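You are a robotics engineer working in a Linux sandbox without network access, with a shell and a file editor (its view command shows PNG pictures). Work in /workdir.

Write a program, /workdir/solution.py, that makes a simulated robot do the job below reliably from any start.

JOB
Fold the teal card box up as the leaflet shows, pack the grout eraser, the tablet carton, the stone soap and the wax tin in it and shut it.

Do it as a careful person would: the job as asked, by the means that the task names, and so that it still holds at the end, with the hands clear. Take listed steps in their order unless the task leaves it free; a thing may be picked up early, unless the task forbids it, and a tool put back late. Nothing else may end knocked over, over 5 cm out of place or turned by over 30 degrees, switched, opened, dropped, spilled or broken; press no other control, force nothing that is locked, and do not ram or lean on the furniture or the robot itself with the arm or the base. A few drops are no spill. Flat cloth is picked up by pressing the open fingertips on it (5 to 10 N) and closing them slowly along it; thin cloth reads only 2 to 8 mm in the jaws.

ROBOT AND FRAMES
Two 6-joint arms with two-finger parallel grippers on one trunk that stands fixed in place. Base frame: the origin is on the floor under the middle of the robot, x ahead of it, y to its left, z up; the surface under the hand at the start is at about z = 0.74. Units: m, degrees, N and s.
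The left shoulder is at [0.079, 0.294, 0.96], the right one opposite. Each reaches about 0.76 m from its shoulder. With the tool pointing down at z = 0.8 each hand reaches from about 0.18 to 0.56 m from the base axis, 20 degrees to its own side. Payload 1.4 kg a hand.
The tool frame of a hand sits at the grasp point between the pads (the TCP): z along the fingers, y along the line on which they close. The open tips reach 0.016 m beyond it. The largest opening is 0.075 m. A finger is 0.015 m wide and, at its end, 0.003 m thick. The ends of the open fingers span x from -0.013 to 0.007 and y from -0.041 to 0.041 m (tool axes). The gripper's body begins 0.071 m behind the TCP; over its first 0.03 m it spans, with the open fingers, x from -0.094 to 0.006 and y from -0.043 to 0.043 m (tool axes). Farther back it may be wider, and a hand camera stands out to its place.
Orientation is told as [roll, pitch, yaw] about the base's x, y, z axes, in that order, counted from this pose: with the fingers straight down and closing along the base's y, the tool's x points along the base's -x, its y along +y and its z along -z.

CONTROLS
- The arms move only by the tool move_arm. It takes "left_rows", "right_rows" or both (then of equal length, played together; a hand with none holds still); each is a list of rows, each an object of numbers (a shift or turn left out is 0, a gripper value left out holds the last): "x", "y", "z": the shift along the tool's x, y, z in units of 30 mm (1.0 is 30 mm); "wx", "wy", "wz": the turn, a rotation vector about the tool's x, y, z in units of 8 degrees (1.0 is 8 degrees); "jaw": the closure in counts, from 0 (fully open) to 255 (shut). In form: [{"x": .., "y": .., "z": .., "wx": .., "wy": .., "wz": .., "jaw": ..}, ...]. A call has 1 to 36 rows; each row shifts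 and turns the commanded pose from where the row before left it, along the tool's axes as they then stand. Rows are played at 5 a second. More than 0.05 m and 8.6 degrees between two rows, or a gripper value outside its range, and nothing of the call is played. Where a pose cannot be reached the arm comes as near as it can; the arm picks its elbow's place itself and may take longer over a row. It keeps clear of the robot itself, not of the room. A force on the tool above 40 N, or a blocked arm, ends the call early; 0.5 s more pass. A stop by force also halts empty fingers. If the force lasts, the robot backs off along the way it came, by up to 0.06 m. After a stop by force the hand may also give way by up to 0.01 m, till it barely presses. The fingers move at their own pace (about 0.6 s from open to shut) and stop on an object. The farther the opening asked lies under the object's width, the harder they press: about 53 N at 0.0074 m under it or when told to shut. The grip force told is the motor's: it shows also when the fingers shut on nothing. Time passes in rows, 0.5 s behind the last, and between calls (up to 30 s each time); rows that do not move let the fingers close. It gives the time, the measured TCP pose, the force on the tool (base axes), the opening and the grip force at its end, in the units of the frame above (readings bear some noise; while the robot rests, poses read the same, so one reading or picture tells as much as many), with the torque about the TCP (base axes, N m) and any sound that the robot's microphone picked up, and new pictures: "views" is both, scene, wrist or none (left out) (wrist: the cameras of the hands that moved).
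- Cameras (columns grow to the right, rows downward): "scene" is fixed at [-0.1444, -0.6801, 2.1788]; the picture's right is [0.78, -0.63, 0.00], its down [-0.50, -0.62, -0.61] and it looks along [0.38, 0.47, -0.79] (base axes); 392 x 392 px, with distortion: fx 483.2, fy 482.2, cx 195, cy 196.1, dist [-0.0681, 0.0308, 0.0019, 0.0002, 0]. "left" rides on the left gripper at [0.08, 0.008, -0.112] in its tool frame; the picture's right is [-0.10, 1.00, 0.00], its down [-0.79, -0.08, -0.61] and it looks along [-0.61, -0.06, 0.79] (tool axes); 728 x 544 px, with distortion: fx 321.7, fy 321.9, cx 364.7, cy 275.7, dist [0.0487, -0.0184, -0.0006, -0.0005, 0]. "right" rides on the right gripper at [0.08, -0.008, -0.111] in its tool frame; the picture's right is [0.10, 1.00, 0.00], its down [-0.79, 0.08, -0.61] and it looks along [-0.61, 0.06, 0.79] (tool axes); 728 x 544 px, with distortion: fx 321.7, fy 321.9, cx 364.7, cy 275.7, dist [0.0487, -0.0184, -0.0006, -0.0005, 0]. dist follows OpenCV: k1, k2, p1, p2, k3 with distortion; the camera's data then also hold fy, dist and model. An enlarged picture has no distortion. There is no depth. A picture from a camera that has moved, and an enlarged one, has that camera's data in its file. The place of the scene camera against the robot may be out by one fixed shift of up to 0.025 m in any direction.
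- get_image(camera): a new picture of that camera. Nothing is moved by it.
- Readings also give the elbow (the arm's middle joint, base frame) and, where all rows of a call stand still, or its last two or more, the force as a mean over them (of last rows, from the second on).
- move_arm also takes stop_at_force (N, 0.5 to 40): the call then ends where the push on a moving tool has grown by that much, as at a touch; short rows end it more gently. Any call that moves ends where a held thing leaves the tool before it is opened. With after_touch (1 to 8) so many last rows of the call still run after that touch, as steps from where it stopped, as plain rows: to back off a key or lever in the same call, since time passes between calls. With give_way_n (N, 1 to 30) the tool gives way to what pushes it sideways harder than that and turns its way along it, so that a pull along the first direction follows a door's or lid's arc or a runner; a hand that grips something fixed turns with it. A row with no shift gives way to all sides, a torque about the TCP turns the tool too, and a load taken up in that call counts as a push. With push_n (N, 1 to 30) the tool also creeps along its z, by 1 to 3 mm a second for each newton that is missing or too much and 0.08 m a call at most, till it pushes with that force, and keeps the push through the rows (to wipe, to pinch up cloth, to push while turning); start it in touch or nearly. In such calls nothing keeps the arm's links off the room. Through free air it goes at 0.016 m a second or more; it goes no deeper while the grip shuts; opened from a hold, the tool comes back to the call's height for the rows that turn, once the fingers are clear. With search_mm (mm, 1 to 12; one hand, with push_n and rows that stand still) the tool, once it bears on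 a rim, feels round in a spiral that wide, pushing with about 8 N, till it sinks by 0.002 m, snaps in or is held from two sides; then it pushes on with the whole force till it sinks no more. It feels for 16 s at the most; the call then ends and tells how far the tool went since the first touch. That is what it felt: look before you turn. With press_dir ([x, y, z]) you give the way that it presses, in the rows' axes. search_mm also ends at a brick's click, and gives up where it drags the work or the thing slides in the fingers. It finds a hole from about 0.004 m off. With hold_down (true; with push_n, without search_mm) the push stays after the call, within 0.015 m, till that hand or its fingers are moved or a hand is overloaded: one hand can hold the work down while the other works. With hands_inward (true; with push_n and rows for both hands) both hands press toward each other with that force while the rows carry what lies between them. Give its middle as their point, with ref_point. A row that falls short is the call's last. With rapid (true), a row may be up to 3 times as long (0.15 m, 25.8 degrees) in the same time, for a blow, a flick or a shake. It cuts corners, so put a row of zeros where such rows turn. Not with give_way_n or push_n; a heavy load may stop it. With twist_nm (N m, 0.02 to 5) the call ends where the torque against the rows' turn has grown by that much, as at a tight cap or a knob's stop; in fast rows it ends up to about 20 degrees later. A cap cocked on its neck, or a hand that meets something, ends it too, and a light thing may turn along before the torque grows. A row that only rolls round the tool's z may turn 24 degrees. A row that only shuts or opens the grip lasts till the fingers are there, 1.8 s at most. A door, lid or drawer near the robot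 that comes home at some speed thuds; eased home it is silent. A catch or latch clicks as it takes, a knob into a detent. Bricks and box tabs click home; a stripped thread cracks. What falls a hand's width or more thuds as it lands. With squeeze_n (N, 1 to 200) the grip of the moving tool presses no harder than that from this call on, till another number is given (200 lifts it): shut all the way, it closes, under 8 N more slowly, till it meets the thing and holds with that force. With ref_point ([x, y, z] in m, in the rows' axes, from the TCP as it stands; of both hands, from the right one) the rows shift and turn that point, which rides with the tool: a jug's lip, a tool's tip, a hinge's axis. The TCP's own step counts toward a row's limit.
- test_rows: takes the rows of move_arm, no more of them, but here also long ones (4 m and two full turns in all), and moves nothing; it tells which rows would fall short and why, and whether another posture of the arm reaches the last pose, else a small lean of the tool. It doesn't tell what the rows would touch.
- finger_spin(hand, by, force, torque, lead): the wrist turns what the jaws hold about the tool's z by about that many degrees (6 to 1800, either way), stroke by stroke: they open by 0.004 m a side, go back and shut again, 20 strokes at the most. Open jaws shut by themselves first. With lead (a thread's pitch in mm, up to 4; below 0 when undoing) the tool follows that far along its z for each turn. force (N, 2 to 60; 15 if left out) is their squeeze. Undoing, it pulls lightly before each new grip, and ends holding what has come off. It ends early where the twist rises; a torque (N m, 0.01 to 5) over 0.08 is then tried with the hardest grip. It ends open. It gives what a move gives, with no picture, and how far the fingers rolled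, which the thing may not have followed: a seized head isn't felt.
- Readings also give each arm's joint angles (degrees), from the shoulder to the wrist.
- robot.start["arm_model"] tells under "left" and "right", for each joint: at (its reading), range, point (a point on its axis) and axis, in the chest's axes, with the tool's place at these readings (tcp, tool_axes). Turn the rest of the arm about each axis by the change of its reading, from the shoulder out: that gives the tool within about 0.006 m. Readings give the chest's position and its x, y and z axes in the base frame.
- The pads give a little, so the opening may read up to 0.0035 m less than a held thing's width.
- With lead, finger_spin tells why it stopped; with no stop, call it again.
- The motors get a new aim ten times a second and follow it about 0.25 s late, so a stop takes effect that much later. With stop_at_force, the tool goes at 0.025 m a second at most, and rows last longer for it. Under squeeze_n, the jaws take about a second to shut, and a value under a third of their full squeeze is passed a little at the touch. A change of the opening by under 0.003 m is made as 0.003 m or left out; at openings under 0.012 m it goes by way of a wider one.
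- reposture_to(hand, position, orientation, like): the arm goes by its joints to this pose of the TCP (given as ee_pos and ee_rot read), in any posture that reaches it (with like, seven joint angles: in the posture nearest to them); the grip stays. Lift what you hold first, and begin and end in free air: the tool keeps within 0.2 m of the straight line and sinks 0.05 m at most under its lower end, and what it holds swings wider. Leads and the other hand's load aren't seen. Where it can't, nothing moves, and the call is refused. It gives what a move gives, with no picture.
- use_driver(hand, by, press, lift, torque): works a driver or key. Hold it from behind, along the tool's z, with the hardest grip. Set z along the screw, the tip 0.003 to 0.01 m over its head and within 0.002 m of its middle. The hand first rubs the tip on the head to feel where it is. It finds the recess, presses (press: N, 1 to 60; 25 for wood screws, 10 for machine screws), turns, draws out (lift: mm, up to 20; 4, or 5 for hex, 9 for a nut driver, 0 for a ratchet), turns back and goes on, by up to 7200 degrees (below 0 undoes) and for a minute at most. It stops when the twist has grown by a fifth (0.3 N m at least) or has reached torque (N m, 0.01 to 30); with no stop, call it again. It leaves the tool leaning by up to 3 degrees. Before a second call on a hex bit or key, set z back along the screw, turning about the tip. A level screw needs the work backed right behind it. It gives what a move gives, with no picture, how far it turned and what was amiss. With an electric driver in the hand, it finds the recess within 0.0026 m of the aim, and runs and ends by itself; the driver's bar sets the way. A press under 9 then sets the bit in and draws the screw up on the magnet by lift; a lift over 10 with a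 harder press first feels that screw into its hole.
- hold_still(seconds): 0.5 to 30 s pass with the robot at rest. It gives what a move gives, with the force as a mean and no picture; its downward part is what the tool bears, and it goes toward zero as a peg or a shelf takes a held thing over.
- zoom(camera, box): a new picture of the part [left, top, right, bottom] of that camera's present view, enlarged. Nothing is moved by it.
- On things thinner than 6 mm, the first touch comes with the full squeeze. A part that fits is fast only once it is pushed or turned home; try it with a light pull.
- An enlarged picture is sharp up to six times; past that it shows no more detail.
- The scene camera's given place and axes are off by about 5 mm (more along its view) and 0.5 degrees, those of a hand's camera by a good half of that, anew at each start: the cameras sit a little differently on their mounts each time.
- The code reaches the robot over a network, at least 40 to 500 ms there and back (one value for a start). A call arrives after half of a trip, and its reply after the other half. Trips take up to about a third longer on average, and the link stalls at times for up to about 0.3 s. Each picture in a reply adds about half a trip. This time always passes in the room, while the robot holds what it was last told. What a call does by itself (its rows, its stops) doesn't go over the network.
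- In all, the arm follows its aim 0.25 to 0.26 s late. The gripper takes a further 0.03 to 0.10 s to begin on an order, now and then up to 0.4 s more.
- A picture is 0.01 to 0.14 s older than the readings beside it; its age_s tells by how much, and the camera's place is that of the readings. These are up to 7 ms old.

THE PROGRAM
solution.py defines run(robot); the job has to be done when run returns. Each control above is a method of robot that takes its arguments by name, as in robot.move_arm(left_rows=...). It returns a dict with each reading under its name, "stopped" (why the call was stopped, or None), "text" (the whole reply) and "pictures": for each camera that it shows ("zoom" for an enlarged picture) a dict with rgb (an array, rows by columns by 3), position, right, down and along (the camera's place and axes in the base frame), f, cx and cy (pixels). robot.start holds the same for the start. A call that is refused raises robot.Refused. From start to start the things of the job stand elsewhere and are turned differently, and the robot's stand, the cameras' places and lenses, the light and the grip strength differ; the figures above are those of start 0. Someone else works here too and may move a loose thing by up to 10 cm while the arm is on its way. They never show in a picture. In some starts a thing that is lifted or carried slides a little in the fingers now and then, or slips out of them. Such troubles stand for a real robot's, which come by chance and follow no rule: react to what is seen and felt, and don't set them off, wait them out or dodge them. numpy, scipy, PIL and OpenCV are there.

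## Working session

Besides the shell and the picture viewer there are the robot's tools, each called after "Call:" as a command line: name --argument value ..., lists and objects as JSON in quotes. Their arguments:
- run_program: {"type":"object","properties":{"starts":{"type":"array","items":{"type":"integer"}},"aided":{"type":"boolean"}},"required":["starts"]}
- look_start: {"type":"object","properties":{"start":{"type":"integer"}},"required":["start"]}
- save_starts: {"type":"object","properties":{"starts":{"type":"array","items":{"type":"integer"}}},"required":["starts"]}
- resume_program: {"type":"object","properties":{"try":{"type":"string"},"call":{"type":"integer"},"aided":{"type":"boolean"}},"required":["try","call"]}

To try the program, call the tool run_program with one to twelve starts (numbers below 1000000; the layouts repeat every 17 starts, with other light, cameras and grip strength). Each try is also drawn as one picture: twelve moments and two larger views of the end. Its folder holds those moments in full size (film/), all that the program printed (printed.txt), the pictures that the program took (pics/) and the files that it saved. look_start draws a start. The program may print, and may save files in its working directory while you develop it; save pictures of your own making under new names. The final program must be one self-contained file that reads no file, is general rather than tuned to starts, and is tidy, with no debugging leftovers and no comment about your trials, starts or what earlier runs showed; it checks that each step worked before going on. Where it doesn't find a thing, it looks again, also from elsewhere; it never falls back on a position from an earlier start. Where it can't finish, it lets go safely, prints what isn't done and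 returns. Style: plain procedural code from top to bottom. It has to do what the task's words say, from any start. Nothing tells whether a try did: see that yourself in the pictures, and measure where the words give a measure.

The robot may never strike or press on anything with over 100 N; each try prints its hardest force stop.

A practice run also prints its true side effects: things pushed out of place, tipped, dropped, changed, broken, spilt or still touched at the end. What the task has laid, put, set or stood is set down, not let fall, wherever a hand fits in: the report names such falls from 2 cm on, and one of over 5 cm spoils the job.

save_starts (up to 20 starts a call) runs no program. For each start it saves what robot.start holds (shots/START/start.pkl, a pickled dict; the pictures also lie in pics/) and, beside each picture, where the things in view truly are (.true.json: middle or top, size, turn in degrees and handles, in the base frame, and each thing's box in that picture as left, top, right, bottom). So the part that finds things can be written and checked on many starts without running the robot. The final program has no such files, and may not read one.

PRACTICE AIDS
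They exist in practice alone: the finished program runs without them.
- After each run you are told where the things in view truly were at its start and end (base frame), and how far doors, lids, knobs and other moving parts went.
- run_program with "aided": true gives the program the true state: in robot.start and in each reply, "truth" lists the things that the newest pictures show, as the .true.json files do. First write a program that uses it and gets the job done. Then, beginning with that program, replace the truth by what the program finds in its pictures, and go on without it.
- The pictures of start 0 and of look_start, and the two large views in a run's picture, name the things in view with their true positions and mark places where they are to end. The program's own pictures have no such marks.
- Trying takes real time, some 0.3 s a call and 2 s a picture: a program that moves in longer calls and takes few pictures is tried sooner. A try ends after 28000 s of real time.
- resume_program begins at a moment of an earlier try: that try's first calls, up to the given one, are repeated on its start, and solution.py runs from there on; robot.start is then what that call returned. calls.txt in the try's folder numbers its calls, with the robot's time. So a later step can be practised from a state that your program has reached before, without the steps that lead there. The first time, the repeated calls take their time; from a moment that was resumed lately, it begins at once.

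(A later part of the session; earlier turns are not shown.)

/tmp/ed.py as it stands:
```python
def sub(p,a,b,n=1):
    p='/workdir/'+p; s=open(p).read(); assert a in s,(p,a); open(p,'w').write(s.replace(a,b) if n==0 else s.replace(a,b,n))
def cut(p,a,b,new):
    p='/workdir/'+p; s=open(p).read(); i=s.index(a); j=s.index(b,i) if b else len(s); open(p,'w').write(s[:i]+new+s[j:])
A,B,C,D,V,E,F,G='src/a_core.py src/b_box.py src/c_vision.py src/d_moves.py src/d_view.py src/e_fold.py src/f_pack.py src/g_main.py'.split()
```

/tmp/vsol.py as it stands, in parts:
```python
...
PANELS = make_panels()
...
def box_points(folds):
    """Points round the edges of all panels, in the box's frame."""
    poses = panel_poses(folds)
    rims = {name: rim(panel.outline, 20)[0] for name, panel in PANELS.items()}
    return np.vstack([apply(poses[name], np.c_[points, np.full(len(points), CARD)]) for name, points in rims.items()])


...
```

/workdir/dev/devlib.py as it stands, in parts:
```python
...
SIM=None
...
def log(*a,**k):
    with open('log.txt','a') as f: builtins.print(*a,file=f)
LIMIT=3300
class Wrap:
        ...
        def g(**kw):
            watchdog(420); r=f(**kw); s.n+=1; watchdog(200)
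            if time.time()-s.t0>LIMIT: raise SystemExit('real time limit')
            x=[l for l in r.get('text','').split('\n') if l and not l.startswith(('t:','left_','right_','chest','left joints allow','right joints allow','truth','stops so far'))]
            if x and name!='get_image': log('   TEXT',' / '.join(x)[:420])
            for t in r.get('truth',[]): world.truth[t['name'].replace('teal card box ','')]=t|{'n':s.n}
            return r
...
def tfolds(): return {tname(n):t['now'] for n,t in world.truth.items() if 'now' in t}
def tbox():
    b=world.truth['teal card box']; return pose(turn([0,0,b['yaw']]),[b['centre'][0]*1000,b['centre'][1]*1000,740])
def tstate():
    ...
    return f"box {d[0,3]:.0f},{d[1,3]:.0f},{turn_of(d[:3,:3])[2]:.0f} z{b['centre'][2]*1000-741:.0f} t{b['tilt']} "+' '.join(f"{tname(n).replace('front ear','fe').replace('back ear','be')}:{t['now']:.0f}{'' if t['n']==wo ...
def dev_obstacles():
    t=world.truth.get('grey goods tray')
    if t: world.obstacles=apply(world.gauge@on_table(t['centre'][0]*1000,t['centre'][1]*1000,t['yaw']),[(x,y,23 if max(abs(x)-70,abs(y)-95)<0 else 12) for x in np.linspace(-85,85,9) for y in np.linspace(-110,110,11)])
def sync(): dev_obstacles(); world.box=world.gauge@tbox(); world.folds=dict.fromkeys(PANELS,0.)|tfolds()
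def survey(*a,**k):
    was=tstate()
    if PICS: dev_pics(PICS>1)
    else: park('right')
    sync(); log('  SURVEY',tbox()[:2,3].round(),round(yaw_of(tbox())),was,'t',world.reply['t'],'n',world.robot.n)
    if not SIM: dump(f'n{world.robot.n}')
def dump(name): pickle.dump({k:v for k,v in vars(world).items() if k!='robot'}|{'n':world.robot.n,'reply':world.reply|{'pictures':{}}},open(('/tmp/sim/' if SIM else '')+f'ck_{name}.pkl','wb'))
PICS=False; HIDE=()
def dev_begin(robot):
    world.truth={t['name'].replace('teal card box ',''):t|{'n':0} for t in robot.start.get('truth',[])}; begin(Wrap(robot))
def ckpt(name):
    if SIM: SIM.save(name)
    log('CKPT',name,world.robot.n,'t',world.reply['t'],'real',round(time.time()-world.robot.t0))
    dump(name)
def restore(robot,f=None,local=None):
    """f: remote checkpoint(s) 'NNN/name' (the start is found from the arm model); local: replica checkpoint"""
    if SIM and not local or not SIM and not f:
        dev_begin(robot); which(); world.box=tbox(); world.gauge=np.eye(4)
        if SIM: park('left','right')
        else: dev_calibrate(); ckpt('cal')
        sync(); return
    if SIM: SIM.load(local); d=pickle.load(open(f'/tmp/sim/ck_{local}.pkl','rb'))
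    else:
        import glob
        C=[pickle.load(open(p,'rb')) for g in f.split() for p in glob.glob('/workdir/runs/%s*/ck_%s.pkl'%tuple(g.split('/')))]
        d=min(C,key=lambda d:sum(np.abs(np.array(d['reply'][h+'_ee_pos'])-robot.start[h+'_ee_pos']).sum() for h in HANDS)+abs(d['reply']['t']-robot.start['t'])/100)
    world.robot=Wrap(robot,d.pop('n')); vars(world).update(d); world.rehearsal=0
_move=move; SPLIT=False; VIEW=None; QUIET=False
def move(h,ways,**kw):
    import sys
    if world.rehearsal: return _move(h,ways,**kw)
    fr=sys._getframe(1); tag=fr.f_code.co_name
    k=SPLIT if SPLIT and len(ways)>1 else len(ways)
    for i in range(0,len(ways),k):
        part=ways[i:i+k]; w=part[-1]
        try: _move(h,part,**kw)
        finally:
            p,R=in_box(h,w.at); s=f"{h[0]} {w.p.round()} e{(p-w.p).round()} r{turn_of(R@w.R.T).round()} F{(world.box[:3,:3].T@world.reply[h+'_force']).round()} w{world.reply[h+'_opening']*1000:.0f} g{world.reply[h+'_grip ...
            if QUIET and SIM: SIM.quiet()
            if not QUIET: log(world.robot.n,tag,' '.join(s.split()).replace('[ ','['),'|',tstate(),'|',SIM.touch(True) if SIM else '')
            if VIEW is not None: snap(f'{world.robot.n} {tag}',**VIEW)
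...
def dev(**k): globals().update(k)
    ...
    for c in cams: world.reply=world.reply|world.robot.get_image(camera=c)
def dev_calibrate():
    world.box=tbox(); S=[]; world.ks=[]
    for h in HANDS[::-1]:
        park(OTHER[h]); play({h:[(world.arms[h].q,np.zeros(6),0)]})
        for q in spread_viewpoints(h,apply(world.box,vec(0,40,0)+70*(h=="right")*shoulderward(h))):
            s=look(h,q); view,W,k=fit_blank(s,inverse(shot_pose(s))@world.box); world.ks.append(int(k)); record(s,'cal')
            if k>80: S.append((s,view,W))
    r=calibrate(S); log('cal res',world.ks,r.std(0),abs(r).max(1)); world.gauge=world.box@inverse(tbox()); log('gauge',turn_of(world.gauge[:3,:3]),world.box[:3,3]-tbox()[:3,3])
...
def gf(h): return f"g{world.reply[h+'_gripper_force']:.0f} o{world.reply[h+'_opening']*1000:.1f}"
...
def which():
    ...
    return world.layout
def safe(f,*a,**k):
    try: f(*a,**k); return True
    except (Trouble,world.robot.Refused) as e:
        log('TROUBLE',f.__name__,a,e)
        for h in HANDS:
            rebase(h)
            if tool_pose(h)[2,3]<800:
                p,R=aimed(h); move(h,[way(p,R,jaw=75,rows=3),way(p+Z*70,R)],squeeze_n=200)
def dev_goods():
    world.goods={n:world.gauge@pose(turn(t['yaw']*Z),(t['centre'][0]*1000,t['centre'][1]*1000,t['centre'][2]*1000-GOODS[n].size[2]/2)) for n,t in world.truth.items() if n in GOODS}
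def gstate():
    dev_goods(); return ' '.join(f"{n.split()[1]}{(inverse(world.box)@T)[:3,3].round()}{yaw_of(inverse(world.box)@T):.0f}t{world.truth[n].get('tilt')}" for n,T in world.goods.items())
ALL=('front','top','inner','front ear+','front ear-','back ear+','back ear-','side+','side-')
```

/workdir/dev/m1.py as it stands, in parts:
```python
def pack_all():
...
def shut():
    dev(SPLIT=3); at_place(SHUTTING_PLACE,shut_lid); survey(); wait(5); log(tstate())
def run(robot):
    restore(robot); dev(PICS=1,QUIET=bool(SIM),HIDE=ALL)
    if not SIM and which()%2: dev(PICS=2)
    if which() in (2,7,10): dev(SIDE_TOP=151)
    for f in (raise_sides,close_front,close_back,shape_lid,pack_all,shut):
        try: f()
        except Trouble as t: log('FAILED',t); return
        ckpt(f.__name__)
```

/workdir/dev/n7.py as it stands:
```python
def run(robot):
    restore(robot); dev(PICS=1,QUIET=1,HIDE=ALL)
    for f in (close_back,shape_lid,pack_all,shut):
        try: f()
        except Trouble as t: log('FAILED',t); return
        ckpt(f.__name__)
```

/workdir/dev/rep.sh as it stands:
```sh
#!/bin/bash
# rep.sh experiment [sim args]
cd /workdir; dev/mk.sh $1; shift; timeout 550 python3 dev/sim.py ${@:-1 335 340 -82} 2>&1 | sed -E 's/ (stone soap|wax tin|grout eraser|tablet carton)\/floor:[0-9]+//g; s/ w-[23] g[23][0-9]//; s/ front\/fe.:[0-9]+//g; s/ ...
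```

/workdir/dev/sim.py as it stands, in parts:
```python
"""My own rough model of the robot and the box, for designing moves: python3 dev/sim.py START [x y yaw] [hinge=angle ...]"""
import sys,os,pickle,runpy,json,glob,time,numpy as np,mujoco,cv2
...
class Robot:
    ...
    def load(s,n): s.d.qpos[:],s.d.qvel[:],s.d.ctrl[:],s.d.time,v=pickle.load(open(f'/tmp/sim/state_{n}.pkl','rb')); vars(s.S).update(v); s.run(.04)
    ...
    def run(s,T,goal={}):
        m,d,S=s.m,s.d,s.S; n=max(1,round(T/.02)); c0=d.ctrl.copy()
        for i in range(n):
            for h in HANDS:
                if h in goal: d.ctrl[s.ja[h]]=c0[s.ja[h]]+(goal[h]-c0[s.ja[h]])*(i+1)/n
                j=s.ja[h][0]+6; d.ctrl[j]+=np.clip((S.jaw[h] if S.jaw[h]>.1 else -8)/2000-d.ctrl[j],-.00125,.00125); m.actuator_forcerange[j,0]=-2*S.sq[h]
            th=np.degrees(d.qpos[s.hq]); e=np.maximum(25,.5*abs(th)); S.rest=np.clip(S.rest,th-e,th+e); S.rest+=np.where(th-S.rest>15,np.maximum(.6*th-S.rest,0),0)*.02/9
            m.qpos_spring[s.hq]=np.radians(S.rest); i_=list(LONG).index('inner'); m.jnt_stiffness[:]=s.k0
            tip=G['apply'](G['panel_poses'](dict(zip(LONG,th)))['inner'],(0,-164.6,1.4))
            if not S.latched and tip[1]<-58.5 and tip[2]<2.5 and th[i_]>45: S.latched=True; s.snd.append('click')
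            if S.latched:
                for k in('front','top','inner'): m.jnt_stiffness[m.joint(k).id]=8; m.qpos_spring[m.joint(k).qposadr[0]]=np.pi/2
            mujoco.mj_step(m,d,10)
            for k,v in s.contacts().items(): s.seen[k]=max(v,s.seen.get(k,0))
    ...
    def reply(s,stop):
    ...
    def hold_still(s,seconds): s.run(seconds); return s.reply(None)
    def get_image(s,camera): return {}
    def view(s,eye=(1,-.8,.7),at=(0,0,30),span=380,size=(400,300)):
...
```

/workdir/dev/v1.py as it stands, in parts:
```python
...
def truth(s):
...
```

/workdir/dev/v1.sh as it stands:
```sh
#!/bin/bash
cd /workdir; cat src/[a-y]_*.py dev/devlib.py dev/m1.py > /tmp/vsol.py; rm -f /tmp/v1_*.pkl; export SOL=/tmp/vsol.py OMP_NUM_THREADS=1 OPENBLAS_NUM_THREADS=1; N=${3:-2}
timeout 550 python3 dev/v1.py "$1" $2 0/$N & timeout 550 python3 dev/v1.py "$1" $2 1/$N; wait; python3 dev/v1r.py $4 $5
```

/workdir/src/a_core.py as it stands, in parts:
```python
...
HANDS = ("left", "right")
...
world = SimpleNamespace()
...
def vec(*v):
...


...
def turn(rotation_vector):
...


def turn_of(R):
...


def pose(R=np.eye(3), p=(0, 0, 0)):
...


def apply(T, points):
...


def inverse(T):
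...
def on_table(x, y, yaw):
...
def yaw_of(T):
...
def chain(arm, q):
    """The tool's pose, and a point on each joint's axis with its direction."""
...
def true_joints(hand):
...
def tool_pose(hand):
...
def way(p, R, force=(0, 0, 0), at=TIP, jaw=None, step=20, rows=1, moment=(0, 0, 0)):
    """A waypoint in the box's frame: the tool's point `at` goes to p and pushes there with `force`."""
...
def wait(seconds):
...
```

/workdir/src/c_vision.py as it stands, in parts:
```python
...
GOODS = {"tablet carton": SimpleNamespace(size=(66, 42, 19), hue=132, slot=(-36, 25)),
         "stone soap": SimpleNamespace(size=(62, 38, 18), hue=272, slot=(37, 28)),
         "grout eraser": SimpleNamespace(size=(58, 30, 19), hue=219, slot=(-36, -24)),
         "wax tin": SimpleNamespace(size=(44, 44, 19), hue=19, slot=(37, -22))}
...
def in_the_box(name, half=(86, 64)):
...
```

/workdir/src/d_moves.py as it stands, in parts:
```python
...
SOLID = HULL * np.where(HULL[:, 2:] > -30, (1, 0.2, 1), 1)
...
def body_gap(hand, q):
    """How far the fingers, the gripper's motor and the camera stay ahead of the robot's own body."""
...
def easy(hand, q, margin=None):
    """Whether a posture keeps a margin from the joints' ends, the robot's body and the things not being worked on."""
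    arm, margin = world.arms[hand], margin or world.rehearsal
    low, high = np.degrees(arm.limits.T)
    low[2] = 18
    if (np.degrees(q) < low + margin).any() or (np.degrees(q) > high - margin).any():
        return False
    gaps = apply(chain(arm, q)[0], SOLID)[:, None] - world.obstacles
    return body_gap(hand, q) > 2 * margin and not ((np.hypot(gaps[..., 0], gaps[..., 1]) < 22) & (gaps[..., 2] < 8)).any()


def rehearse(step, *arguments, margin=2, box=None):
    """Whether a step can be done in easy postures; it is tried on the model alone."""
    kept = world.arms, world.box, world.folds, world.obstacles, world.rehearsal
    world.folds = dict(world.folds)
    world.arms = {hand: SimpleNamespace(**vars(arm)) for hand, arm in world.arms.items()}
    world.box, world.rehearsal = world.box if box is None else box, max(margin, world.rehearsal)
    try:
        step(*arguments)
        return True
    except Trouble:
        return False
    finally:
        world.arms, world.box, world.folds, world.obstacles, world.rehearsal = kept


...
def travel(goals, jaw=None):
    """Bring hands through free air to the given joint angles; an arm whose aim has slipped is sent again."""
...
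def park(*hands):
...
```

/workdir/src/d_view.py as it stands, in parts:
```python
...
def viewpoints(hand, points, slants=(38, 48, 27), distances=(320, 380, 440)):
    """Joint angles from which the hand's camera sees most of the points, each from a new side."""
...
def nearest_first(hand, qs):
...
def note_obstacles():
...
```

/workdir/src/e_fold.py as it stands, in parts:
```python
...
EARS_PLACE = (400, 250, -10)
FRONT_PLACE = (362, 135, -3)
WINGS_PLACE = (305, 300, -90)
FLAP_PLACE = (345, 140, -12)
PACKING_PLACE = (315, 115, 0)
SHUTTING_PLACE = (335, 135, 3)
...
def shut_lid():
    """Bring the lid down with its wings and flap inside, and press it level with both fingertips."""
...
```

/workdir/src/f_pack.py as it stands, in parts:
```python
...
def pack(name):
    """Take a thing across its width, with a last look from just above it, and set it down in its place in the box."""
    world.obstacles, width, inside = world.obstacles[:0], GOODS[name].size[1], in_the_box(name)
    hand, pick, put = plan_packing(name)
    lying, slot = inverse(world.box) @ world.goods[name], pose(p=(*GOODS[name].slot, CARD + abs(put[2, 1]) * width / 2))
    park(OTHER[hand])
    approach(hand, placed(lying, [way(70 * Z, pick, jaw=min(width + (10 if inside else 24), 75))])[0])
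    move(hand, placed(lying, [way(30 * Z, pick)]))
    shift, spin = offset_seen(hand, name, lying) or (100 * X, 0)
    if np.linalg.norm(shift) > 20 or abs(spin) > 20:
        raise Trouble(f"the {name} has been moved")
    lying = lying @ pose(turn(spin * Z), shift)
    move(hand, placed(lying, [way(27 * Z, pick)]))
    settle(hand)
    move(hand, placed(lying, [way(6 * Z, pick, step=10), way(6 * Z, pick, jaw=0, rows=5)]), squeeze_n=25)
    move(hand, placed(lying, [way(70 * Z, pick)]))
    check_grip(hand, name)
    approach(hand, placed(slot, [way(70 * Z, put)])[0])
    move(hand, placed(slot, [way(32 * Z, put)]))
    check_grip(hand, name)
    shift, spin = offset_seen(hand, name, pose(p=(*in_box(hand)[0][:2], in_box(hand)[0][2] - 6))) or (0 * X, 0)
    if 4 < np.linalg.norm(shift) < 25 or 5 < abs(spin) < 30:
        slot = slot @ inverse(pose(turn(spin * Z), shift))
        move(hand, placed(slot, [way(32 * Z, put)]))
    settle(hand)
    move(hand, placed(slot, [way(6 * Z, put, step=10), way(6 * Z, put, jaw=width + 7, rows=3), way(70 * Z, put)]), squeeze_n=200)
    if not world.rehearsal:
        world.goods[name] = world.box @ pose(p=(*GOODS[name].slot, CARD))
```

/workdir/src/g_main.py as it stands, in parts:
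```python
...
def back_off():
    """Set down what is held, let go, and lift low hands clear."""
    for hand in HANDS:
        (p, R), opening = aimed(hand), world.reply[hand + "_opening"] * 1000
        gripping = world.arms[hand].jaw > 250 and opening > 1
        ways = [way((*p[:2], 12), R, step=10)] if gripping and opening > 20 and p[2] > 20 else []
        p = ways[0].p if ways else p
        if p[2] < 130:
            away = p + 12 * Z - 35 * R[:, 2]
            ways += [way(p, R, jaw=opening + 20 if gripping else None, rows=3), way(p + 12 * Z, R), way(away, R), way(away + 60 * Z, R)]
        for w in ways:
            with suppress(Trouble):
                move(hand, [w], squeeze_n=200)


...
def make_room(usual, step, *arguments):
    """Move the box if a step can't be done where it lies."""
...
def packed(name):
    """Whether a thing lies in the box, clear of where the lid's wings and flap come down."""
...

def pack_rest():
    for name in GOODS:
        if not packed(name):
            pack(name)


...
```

```bash
cd /workdir && python3 - <<'EOF'
exec(open('/tmp/ed.py').read())
sub(F,'''    world.obstacles, width, inside = world.obstacles[:0], GOODS[name].size[1], in_the_box(name)
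''','''    if world.rehearsal:
        world.obstacles = world.obstacles[:0]
    width, inside = GOODS[name].size[1], in_the_box(name)
''')
sub(F,'way(70 * Z','way(76 * Z',0); sub(F,'(70, 6)','(76, 6)')
cut(D,'    gaps = apply(chain(arm, q)[0], SOLID)','def rehearse','''    gaps = apply(chain(arm, q)[0], SOLID)[:, None] - world.obstacles
    clash = world.rehearsal and ((np.hypot(gaps[..., 0], gaps[..., 1]) < 22) & (gaps[..., 2] < 8)).any()
    return body_gap(hand, q) > 2 * margin and not clash


''')
cut(E,'FRONT_PLACE =','SIDE_TOP','''WINGS_PLACE = (305, 300, -90)
MAIN_PLACE = (358, 132, -1)
''')
for n in ('FRONT','FLAP','PACKING','SHUTTING'): sub(G,n+'_PLACE','MAIN_PLACE',0)
sub(G,'''def pack_rest():
    for name in GOODS:
        if not packed(name):
            pack(name)
''','''def pack_and_shut():
    for name in GOODS:
        if not packed(name):
            pack(name)
    shut_lid()
''')
sub(G,'''        make_room(MAIN_PLACE, pack_rest)
''','''        with suppress(Trouble):
            make_room(MAIN_PLACE, pack_and_shut)
''')
sub('dev/sim.py',"s.snd.append('click')","s.snd.append('heard: click')")
sub('dev/sim.py',"def get_image(s,camera): return {}","def get_image(s,camera): return s.reply(None)")
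L='dev/devlib.py'
cut(L,'def dev_obstacles','def dump','''def dev_obstacles():
    t=world.truth.get('grey goods tray')
    if t: world.tray=apply(world.gauge@on_table(t['centre'][0]*1000,t['centre'][1]*1000,t['yaw']),[(x,y,12) for x in np.linspace(-85,85,9) for y in np.linspace(-110,110,11)])
    world.goods=tgoods(); note_obstacles()
def sync(): world.box=world.gauge@tbox(); world.folds=dict.fromkeys(PANELS,0.)|tfolds()
def sh(n): return n.replace('front ear','fe').replace('back ear','be')
_survey=survey; FALLBACK=True
def survey(*a):
    was=tstate(); world.worked=a; world.tag='survey'; world.shares=[]
    if SIM:
        world.live=sorted({*world.live,*a}); park('right'); sync()
        for q in nearest_first('left',islice(viewpoints('left',apply(world.box,box_points(world.folds))),2*PICS)): travel({'left':q},0)
        sync(); err=''
    else:
        try: _survey(*a)
        except Trouble as t: log('VISIONFAIL',t); raise
        d=inverse(world.box)@world.gauge@tbox(); T=tfolds(); e={n:world.folds[n]-T.get(n,0) for n in PANELS}; e['top']+=e.pop('inner')
        err=f"err {d[0,3]:.1f},{d[1,3]:.1f},{yaw_of(d):.1f} "+' '.join(f'{sh(n)}{v:+.0f}' for n,v in e.items() if abs(v)>4.5)+' sh '+','.join(f'{s:.2f}' for s in world.shares)
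        if FALLBACK and (np.linalg.norm(d[:2,3])>9 or any(abs(e.get(n,0))>20 for n in a if n!='top')): log('VISIONFAIL'); sync()
    log('  SURVEY',tbox()[:2,3].round(),round(yaw_of(tbox())),was,'|',err,'t',world.reply['t'],'n',world.robot.n)
    if not SIM: dump(f'n{world.robot.n}')
_fit_box=fit_box
def fit_box(*a):
    r=_fit_box(*a); vars(world).setdefault('shares',[]).append(r[1]); return r
_look=look
def look(camera,q=None,jaw=None):
    if SIM:
        if q is not None: travel({camera:q},jaw)
        return None
    s=_look(camera,q,jaw)
    if camera in HANDS:
        d=dict(n=world.robot.n,tag=getattr(world,'tag',''),worked=getattr(world,'worked',()),live=world.live,hand=camera,q=true_joints(camera),camera=inverse(s.view),tool=tool_pose(camera),position=s.picture['position'],picture={k:v for k,v in s.picture.items() if k!='rgb'},
          was=(world.box,dict(world.folds)),truth=dict(world.truth),gauge=getattr(world,'gauge',np.eye(4)),opening=world.reply[camera+'_opening'])
        with open('shots.pkl','ab') as f: pickle.dump(d,f)
    return s
_find_blank=find_blank; _find_goods=find_goods; _find_tray=find_tray; _offset_seen=offset_seen
def find_blank():
    world.tag='cal'; which()
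    if SIM: world.box=tbox(); world.gauge=np.eye(4); park('left','right'); sync(); return
    _find_blank(); world.gauge=world.box@inverse(tbox()); log('gauge',turn_of(world.gauge[:3,:3]),world.box[:3,3]-tbox()[:3,3],'t',world.reply['t'])
def gerr(names):
    T=tgoods(); return ' '.join(f"{n.split()[1]}{(world.goods[n]-T[n])[:2,3].round()}{0 if 'tin' in n else (yaw_of(world.goods[n])-yaw_of(T[n])+90)%180-90:.0f}" for n in names if n in T and n in world.goods)
def find_goods(*names):
    world.tag='tray'
    if SIM: world.goods.update({n:tgoods()[n] for n in names}); note_obstacles()
    else: _find_goods(*names)
    log('  GOODS',gerr(names),'|',gstate(names),'t',world.reply['t'],'n',world.robot.n)
def find_tray():
    if SIM: return dev_obstacles()
    _find_tray(); t=world.truth.get('grey goods tray')
    if t: log('  TRAY',(world.tray.mean(0)-apply(world.gauge,np.array(t['centre'])*1000))[:2].round(),round((np.degrees(np.arctan2(*(world.tray[11]-world.tray[0])[1::-1]))-t['yaw']+90)%180-90))
def offset_seen(hand,name,frame):
    if world.rehearsal: return _offset_seen(hand,name,frame)
    world.tag='hover'; r=None if SIM else _offset_seen(hand,name,frame); o=inverse(world.box@frame)@tgoods()[name]; true=vec(*o[:2,3],0),0 if 'tin' in name else (yaw_of(o)+90)%180-90
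    log('  OFFSET',name,r and (r[0][:2].round(1),round(r[1])),'true',o[:3,3].round(1),round(true[1]),'tilt',world.truth[name].get('tilt')); return true if SIM else r
''')
cut(L,'def restore','_move=move','''def restore(robot,f=None,local=None):
    """f: remote checkpoint(s) 'NNN/name' (the start is found from the arm model); local: replica checkpoint"""
    if SIM and not local or not SIM and not f:
        dev_begin(robot); find_blank(); find_tray(); return
    if SIM: SIM.load(local); d=pickle.load(open(f'/tmp/sim/ck_{local}.pkl','rb'))
    else:
        import glob
        C=[pickle.load(open(p,'rb')) for g in f.split() for p in glob.glob('/workdir/runs/%s*/ck_%s.pkl'%tuple(g.split('/')))]
        d=min(C,key=lambda d:sum(np.abs(np.array(d['reply'][h+'_ee_pos'])-robot.start[h+'_ee_pos']).sum() for h in HANDS)+abs(d['reply']['t']-robot.start['t'])/100)
    world.robot=Wrap(robot,d.pop('n')); vars(world).update(dict(live=[n for n,a in d['folds'].items() if abs(a)>3],clicks=0,goods={},tray=d['obstacles'])|d); world.rehearsal=0
''')
cut(L,'def dev_calibrate','def gf(','')
cut(L,'def safe(',None,'''def safe(f,*a,**k):
    try: f(*a,**k); return True
    except Trouble as e: log('TROUBLE',f.__name__,a,e); back_off()
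def tgoods(): return {n:world.gauge@pose(turn(t['yaw']*Z),(t['centre'][0]*1000,t['centre'][1]*1000,t['centre'][2]*1000-GOODS[n].size[2]/2)) for n,t in world.truth.items() if n in GOODS}
def gstate(names=GOODS):
    B=inverse(world.gauge@tbox()); return ' '.join(f"{n.split()[1]}{(B@T)[:3,3].round()}{yaw_of(B@T):.0f}t{world.truth[n].get('tilt')}" for n,T in tgoods().items() if n in names)
ALL=('front','top','inner','front ear+','front ear-','back ear+','back ear-','side+','side-')
def steps(*fs):
    for f in fs:
        try: f()
        except Trouble as t: log('FAILED',f.__name__,t); back_off(); return
        ckpt(f.__name__)
    park(*HANDS); wait(3); log('END',tstate())
''')
sub(L,'PICS=False; HIDE=()','PICS=0; HIDE=()'); sub(L,'LIMIT=3300','LIMIT=4000')
open('/workdir/dev/m1.py','w').write('''def run(robot):
    restore(robot); dev(PICS=1,QUIET=bool(SIM),HIDE=ALL)
    steps(raise_sides,close_front,close_back,shape_lid,pack_goods,close_lid)
''')
open('/workdir/dev/n7.py','w').write('''def run(robot):
    restore(robot); dev(PICS=1,QUIET=1,HIDE=ALL)
    steps(close_back,shape_lid,pack_goods,close_lid)
''')
EOF
W=200 dev/rep.sh dev/n7.py 1 365 140 -9 side+=90 side-=90 fe+=90 fe-=90 front=90 top=90 inner=90 be+=88 be-=88
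```

```text
  SURVEY [364. 136.] -9 box -1,-4,0 back:33 lid:12 |  t 33.0 n 15
CKPT close_back 15 t 33.0 real 4
  SURVEY [305. 301.] -90 box -1,0,0 back:33 lid:12 |  t 48.8 n 21
  SURVEY [312. 300.] -89 box 1,7,1 back:33 wing-:91 lid:12 |  t 90.7 n 27
  SURVEY [328. 303.] -90 box -3,16,-1 back:33 wing-:91 lid:12 wing+:91 |  t 132.8 n 33
  SURVEY [356. 134.] -1 box -2,2,-0 back:33 wing-:91 lid:12 wing+:91 |  t 147.2 n 39
  SURVEY [361. 127.] -3 box 5,-8,-1 back:33 wing-:91 lid:12 flap:58 wing+:91 |  t 164.2 n 45
CKPT shape_lid 45 t 164.2 real 18
  OFFSET tablet carton None true [ 0. -0.  0.] 0 tilt 0
  OFFSET tablet carton None true [-0.4  0.1  0.5] 0 tilt 1
  GOODS carton[0. 0.]0 | carton[-37.  24.   3.]0t0 t 184.9 n 58
  OFFSET stone soap None true [ 0. -0.  0.] 0 tilt 0
  OFFSET stone soap None true [0.8 0.1 0.4] 0 tilt 1
  GOODS soap[0. 0.]0 | soap[37. 28.  3.]180t0 t 205.5 n 70
  OFFSET grout eraser None true [ 0. -0.  0.] 0 tilt 0
  OFFSET grout eraser None true [1.  0.1 0.9] 0 tilt 1
  GOODS eraser[0. 0.]0 | eraser[-35. -26.   3.]180t0 t 222.6 n 81
  OFFSET wax tin None true [ 0. -0. -0.] 0 tilt 0
  OFFSET wax tin None true [0.8 0.1 1.1] 0 tilt 1
  GOODS tin[0. 0.]0 | tin[ 38. -21.   3.]90t0 t 239.3 n 92
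  SURVEY [361. 125.] -3 box -0,-1,-0 back:33 wing-:91 lid:12 flap:58 wing+:91 |  t 246.0 n 95
  GOODS carton[0. 0.]0 soap[0. 0.]0 eraser[0. 0.]0 tin[0. 0.]0 | eraser[-35. -26.   3.]180t0 carton[-37.  24.   3.]0t0 soap[38. 31.  3.]177t0 tin[ 38. -21.   3.]90t0 t 246.0 n 95
CKPT pack_goods 95 t 246.0 real 27
  SURVEY [361. 126.] -2 box 0,1,0 back:87 wing-:91 lid:91 flap:85 wing+:91 |  t 290.6 n 112
CKPT close_lid 112 t 290.6 real 33
END box 0,-0,-0 back:87 wing-:91 lid:91 flap:86 wing+:91
 sim 296 s real 33 s
```

```bash
cd /workdir; ls; ls src dev; wc -l src/*; cat dev/mk.sh; cat dev/m1.py; cat dev/n7.py
```

```text
__pycache__
dev
pics
runs
shots
solution.py
src
start0
dev:
cal1.py
cal2.py
cal3.py
cal4.py
devlib.py
dry.py
e1.py
e10.py
e11.py
e12.py
e13.py
e2.py
e3.py
e4.py
e5.py
e6.py
e7.py
e8.py
e9.py
f1.py
f2.py
f3.py
f4.py
f5.py
f6.py
f7.py
f8.py
feas.py
fit0.py
fits.pkl
g1.py
g2.py
g3.py
geo.py
gs.py
h1.py
i1.py
i2.py
i3.py
i4.py
idk.py
j1.py
k1.py
k2.py
k3.py
k4.py
k5.py
kin.py
last.sh
lay.py
lay2.py
laydata.py
layouts.png
lib0.py
logs.sh
m.py
m0.py
m1.py
m2.py
many.sh
mk.sh
mlib.py
mont.py
n1.py
n2.py
n3.py
n4.py
n5.py
n6.py
n7.py
n8.py
o.png
o2.png
ortho.npy
ortho.py
probe1.py
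reach.py
rect.py
rep.sh
rs.py
scenes.png
shots.py
sim.py
v1.py
v1.sh
v1r.py
v2.py
v3.py
why.py

src:
a_core.py
b_box.py
c_vision.py
d_moves.py
d_view.py
e_fold.py
f_pack.py
g_main.py
  332 src/a_core.py
  111 src/b_box.py
  326 src/c_vision.py
  167 src/d_moves.py
  159 src/d_view.py
  337 src/e_fold.py
   73 src/f_pack.py
  140 src/g_main.py
 1645 total
#!/bin/bash
cd /workdir; cat src/[a-y]_*.py dev/devlib.py "$@" > solution.py; python3 -m py_compile solution.py
def run(robot):
    restore(robot); dev(PICS=1,QUIET=bool(SIM),HIDE=ALL)
    steps(raise_sides,close_front,close_back,shape_lid,pack_goods,close_lid)
def run(robot):
    restore(robot); dev(PICS=1,QUIET=1,HIDE=ALL)
    steps(close_back,shape_lid,pack_goods,close_lid)
```

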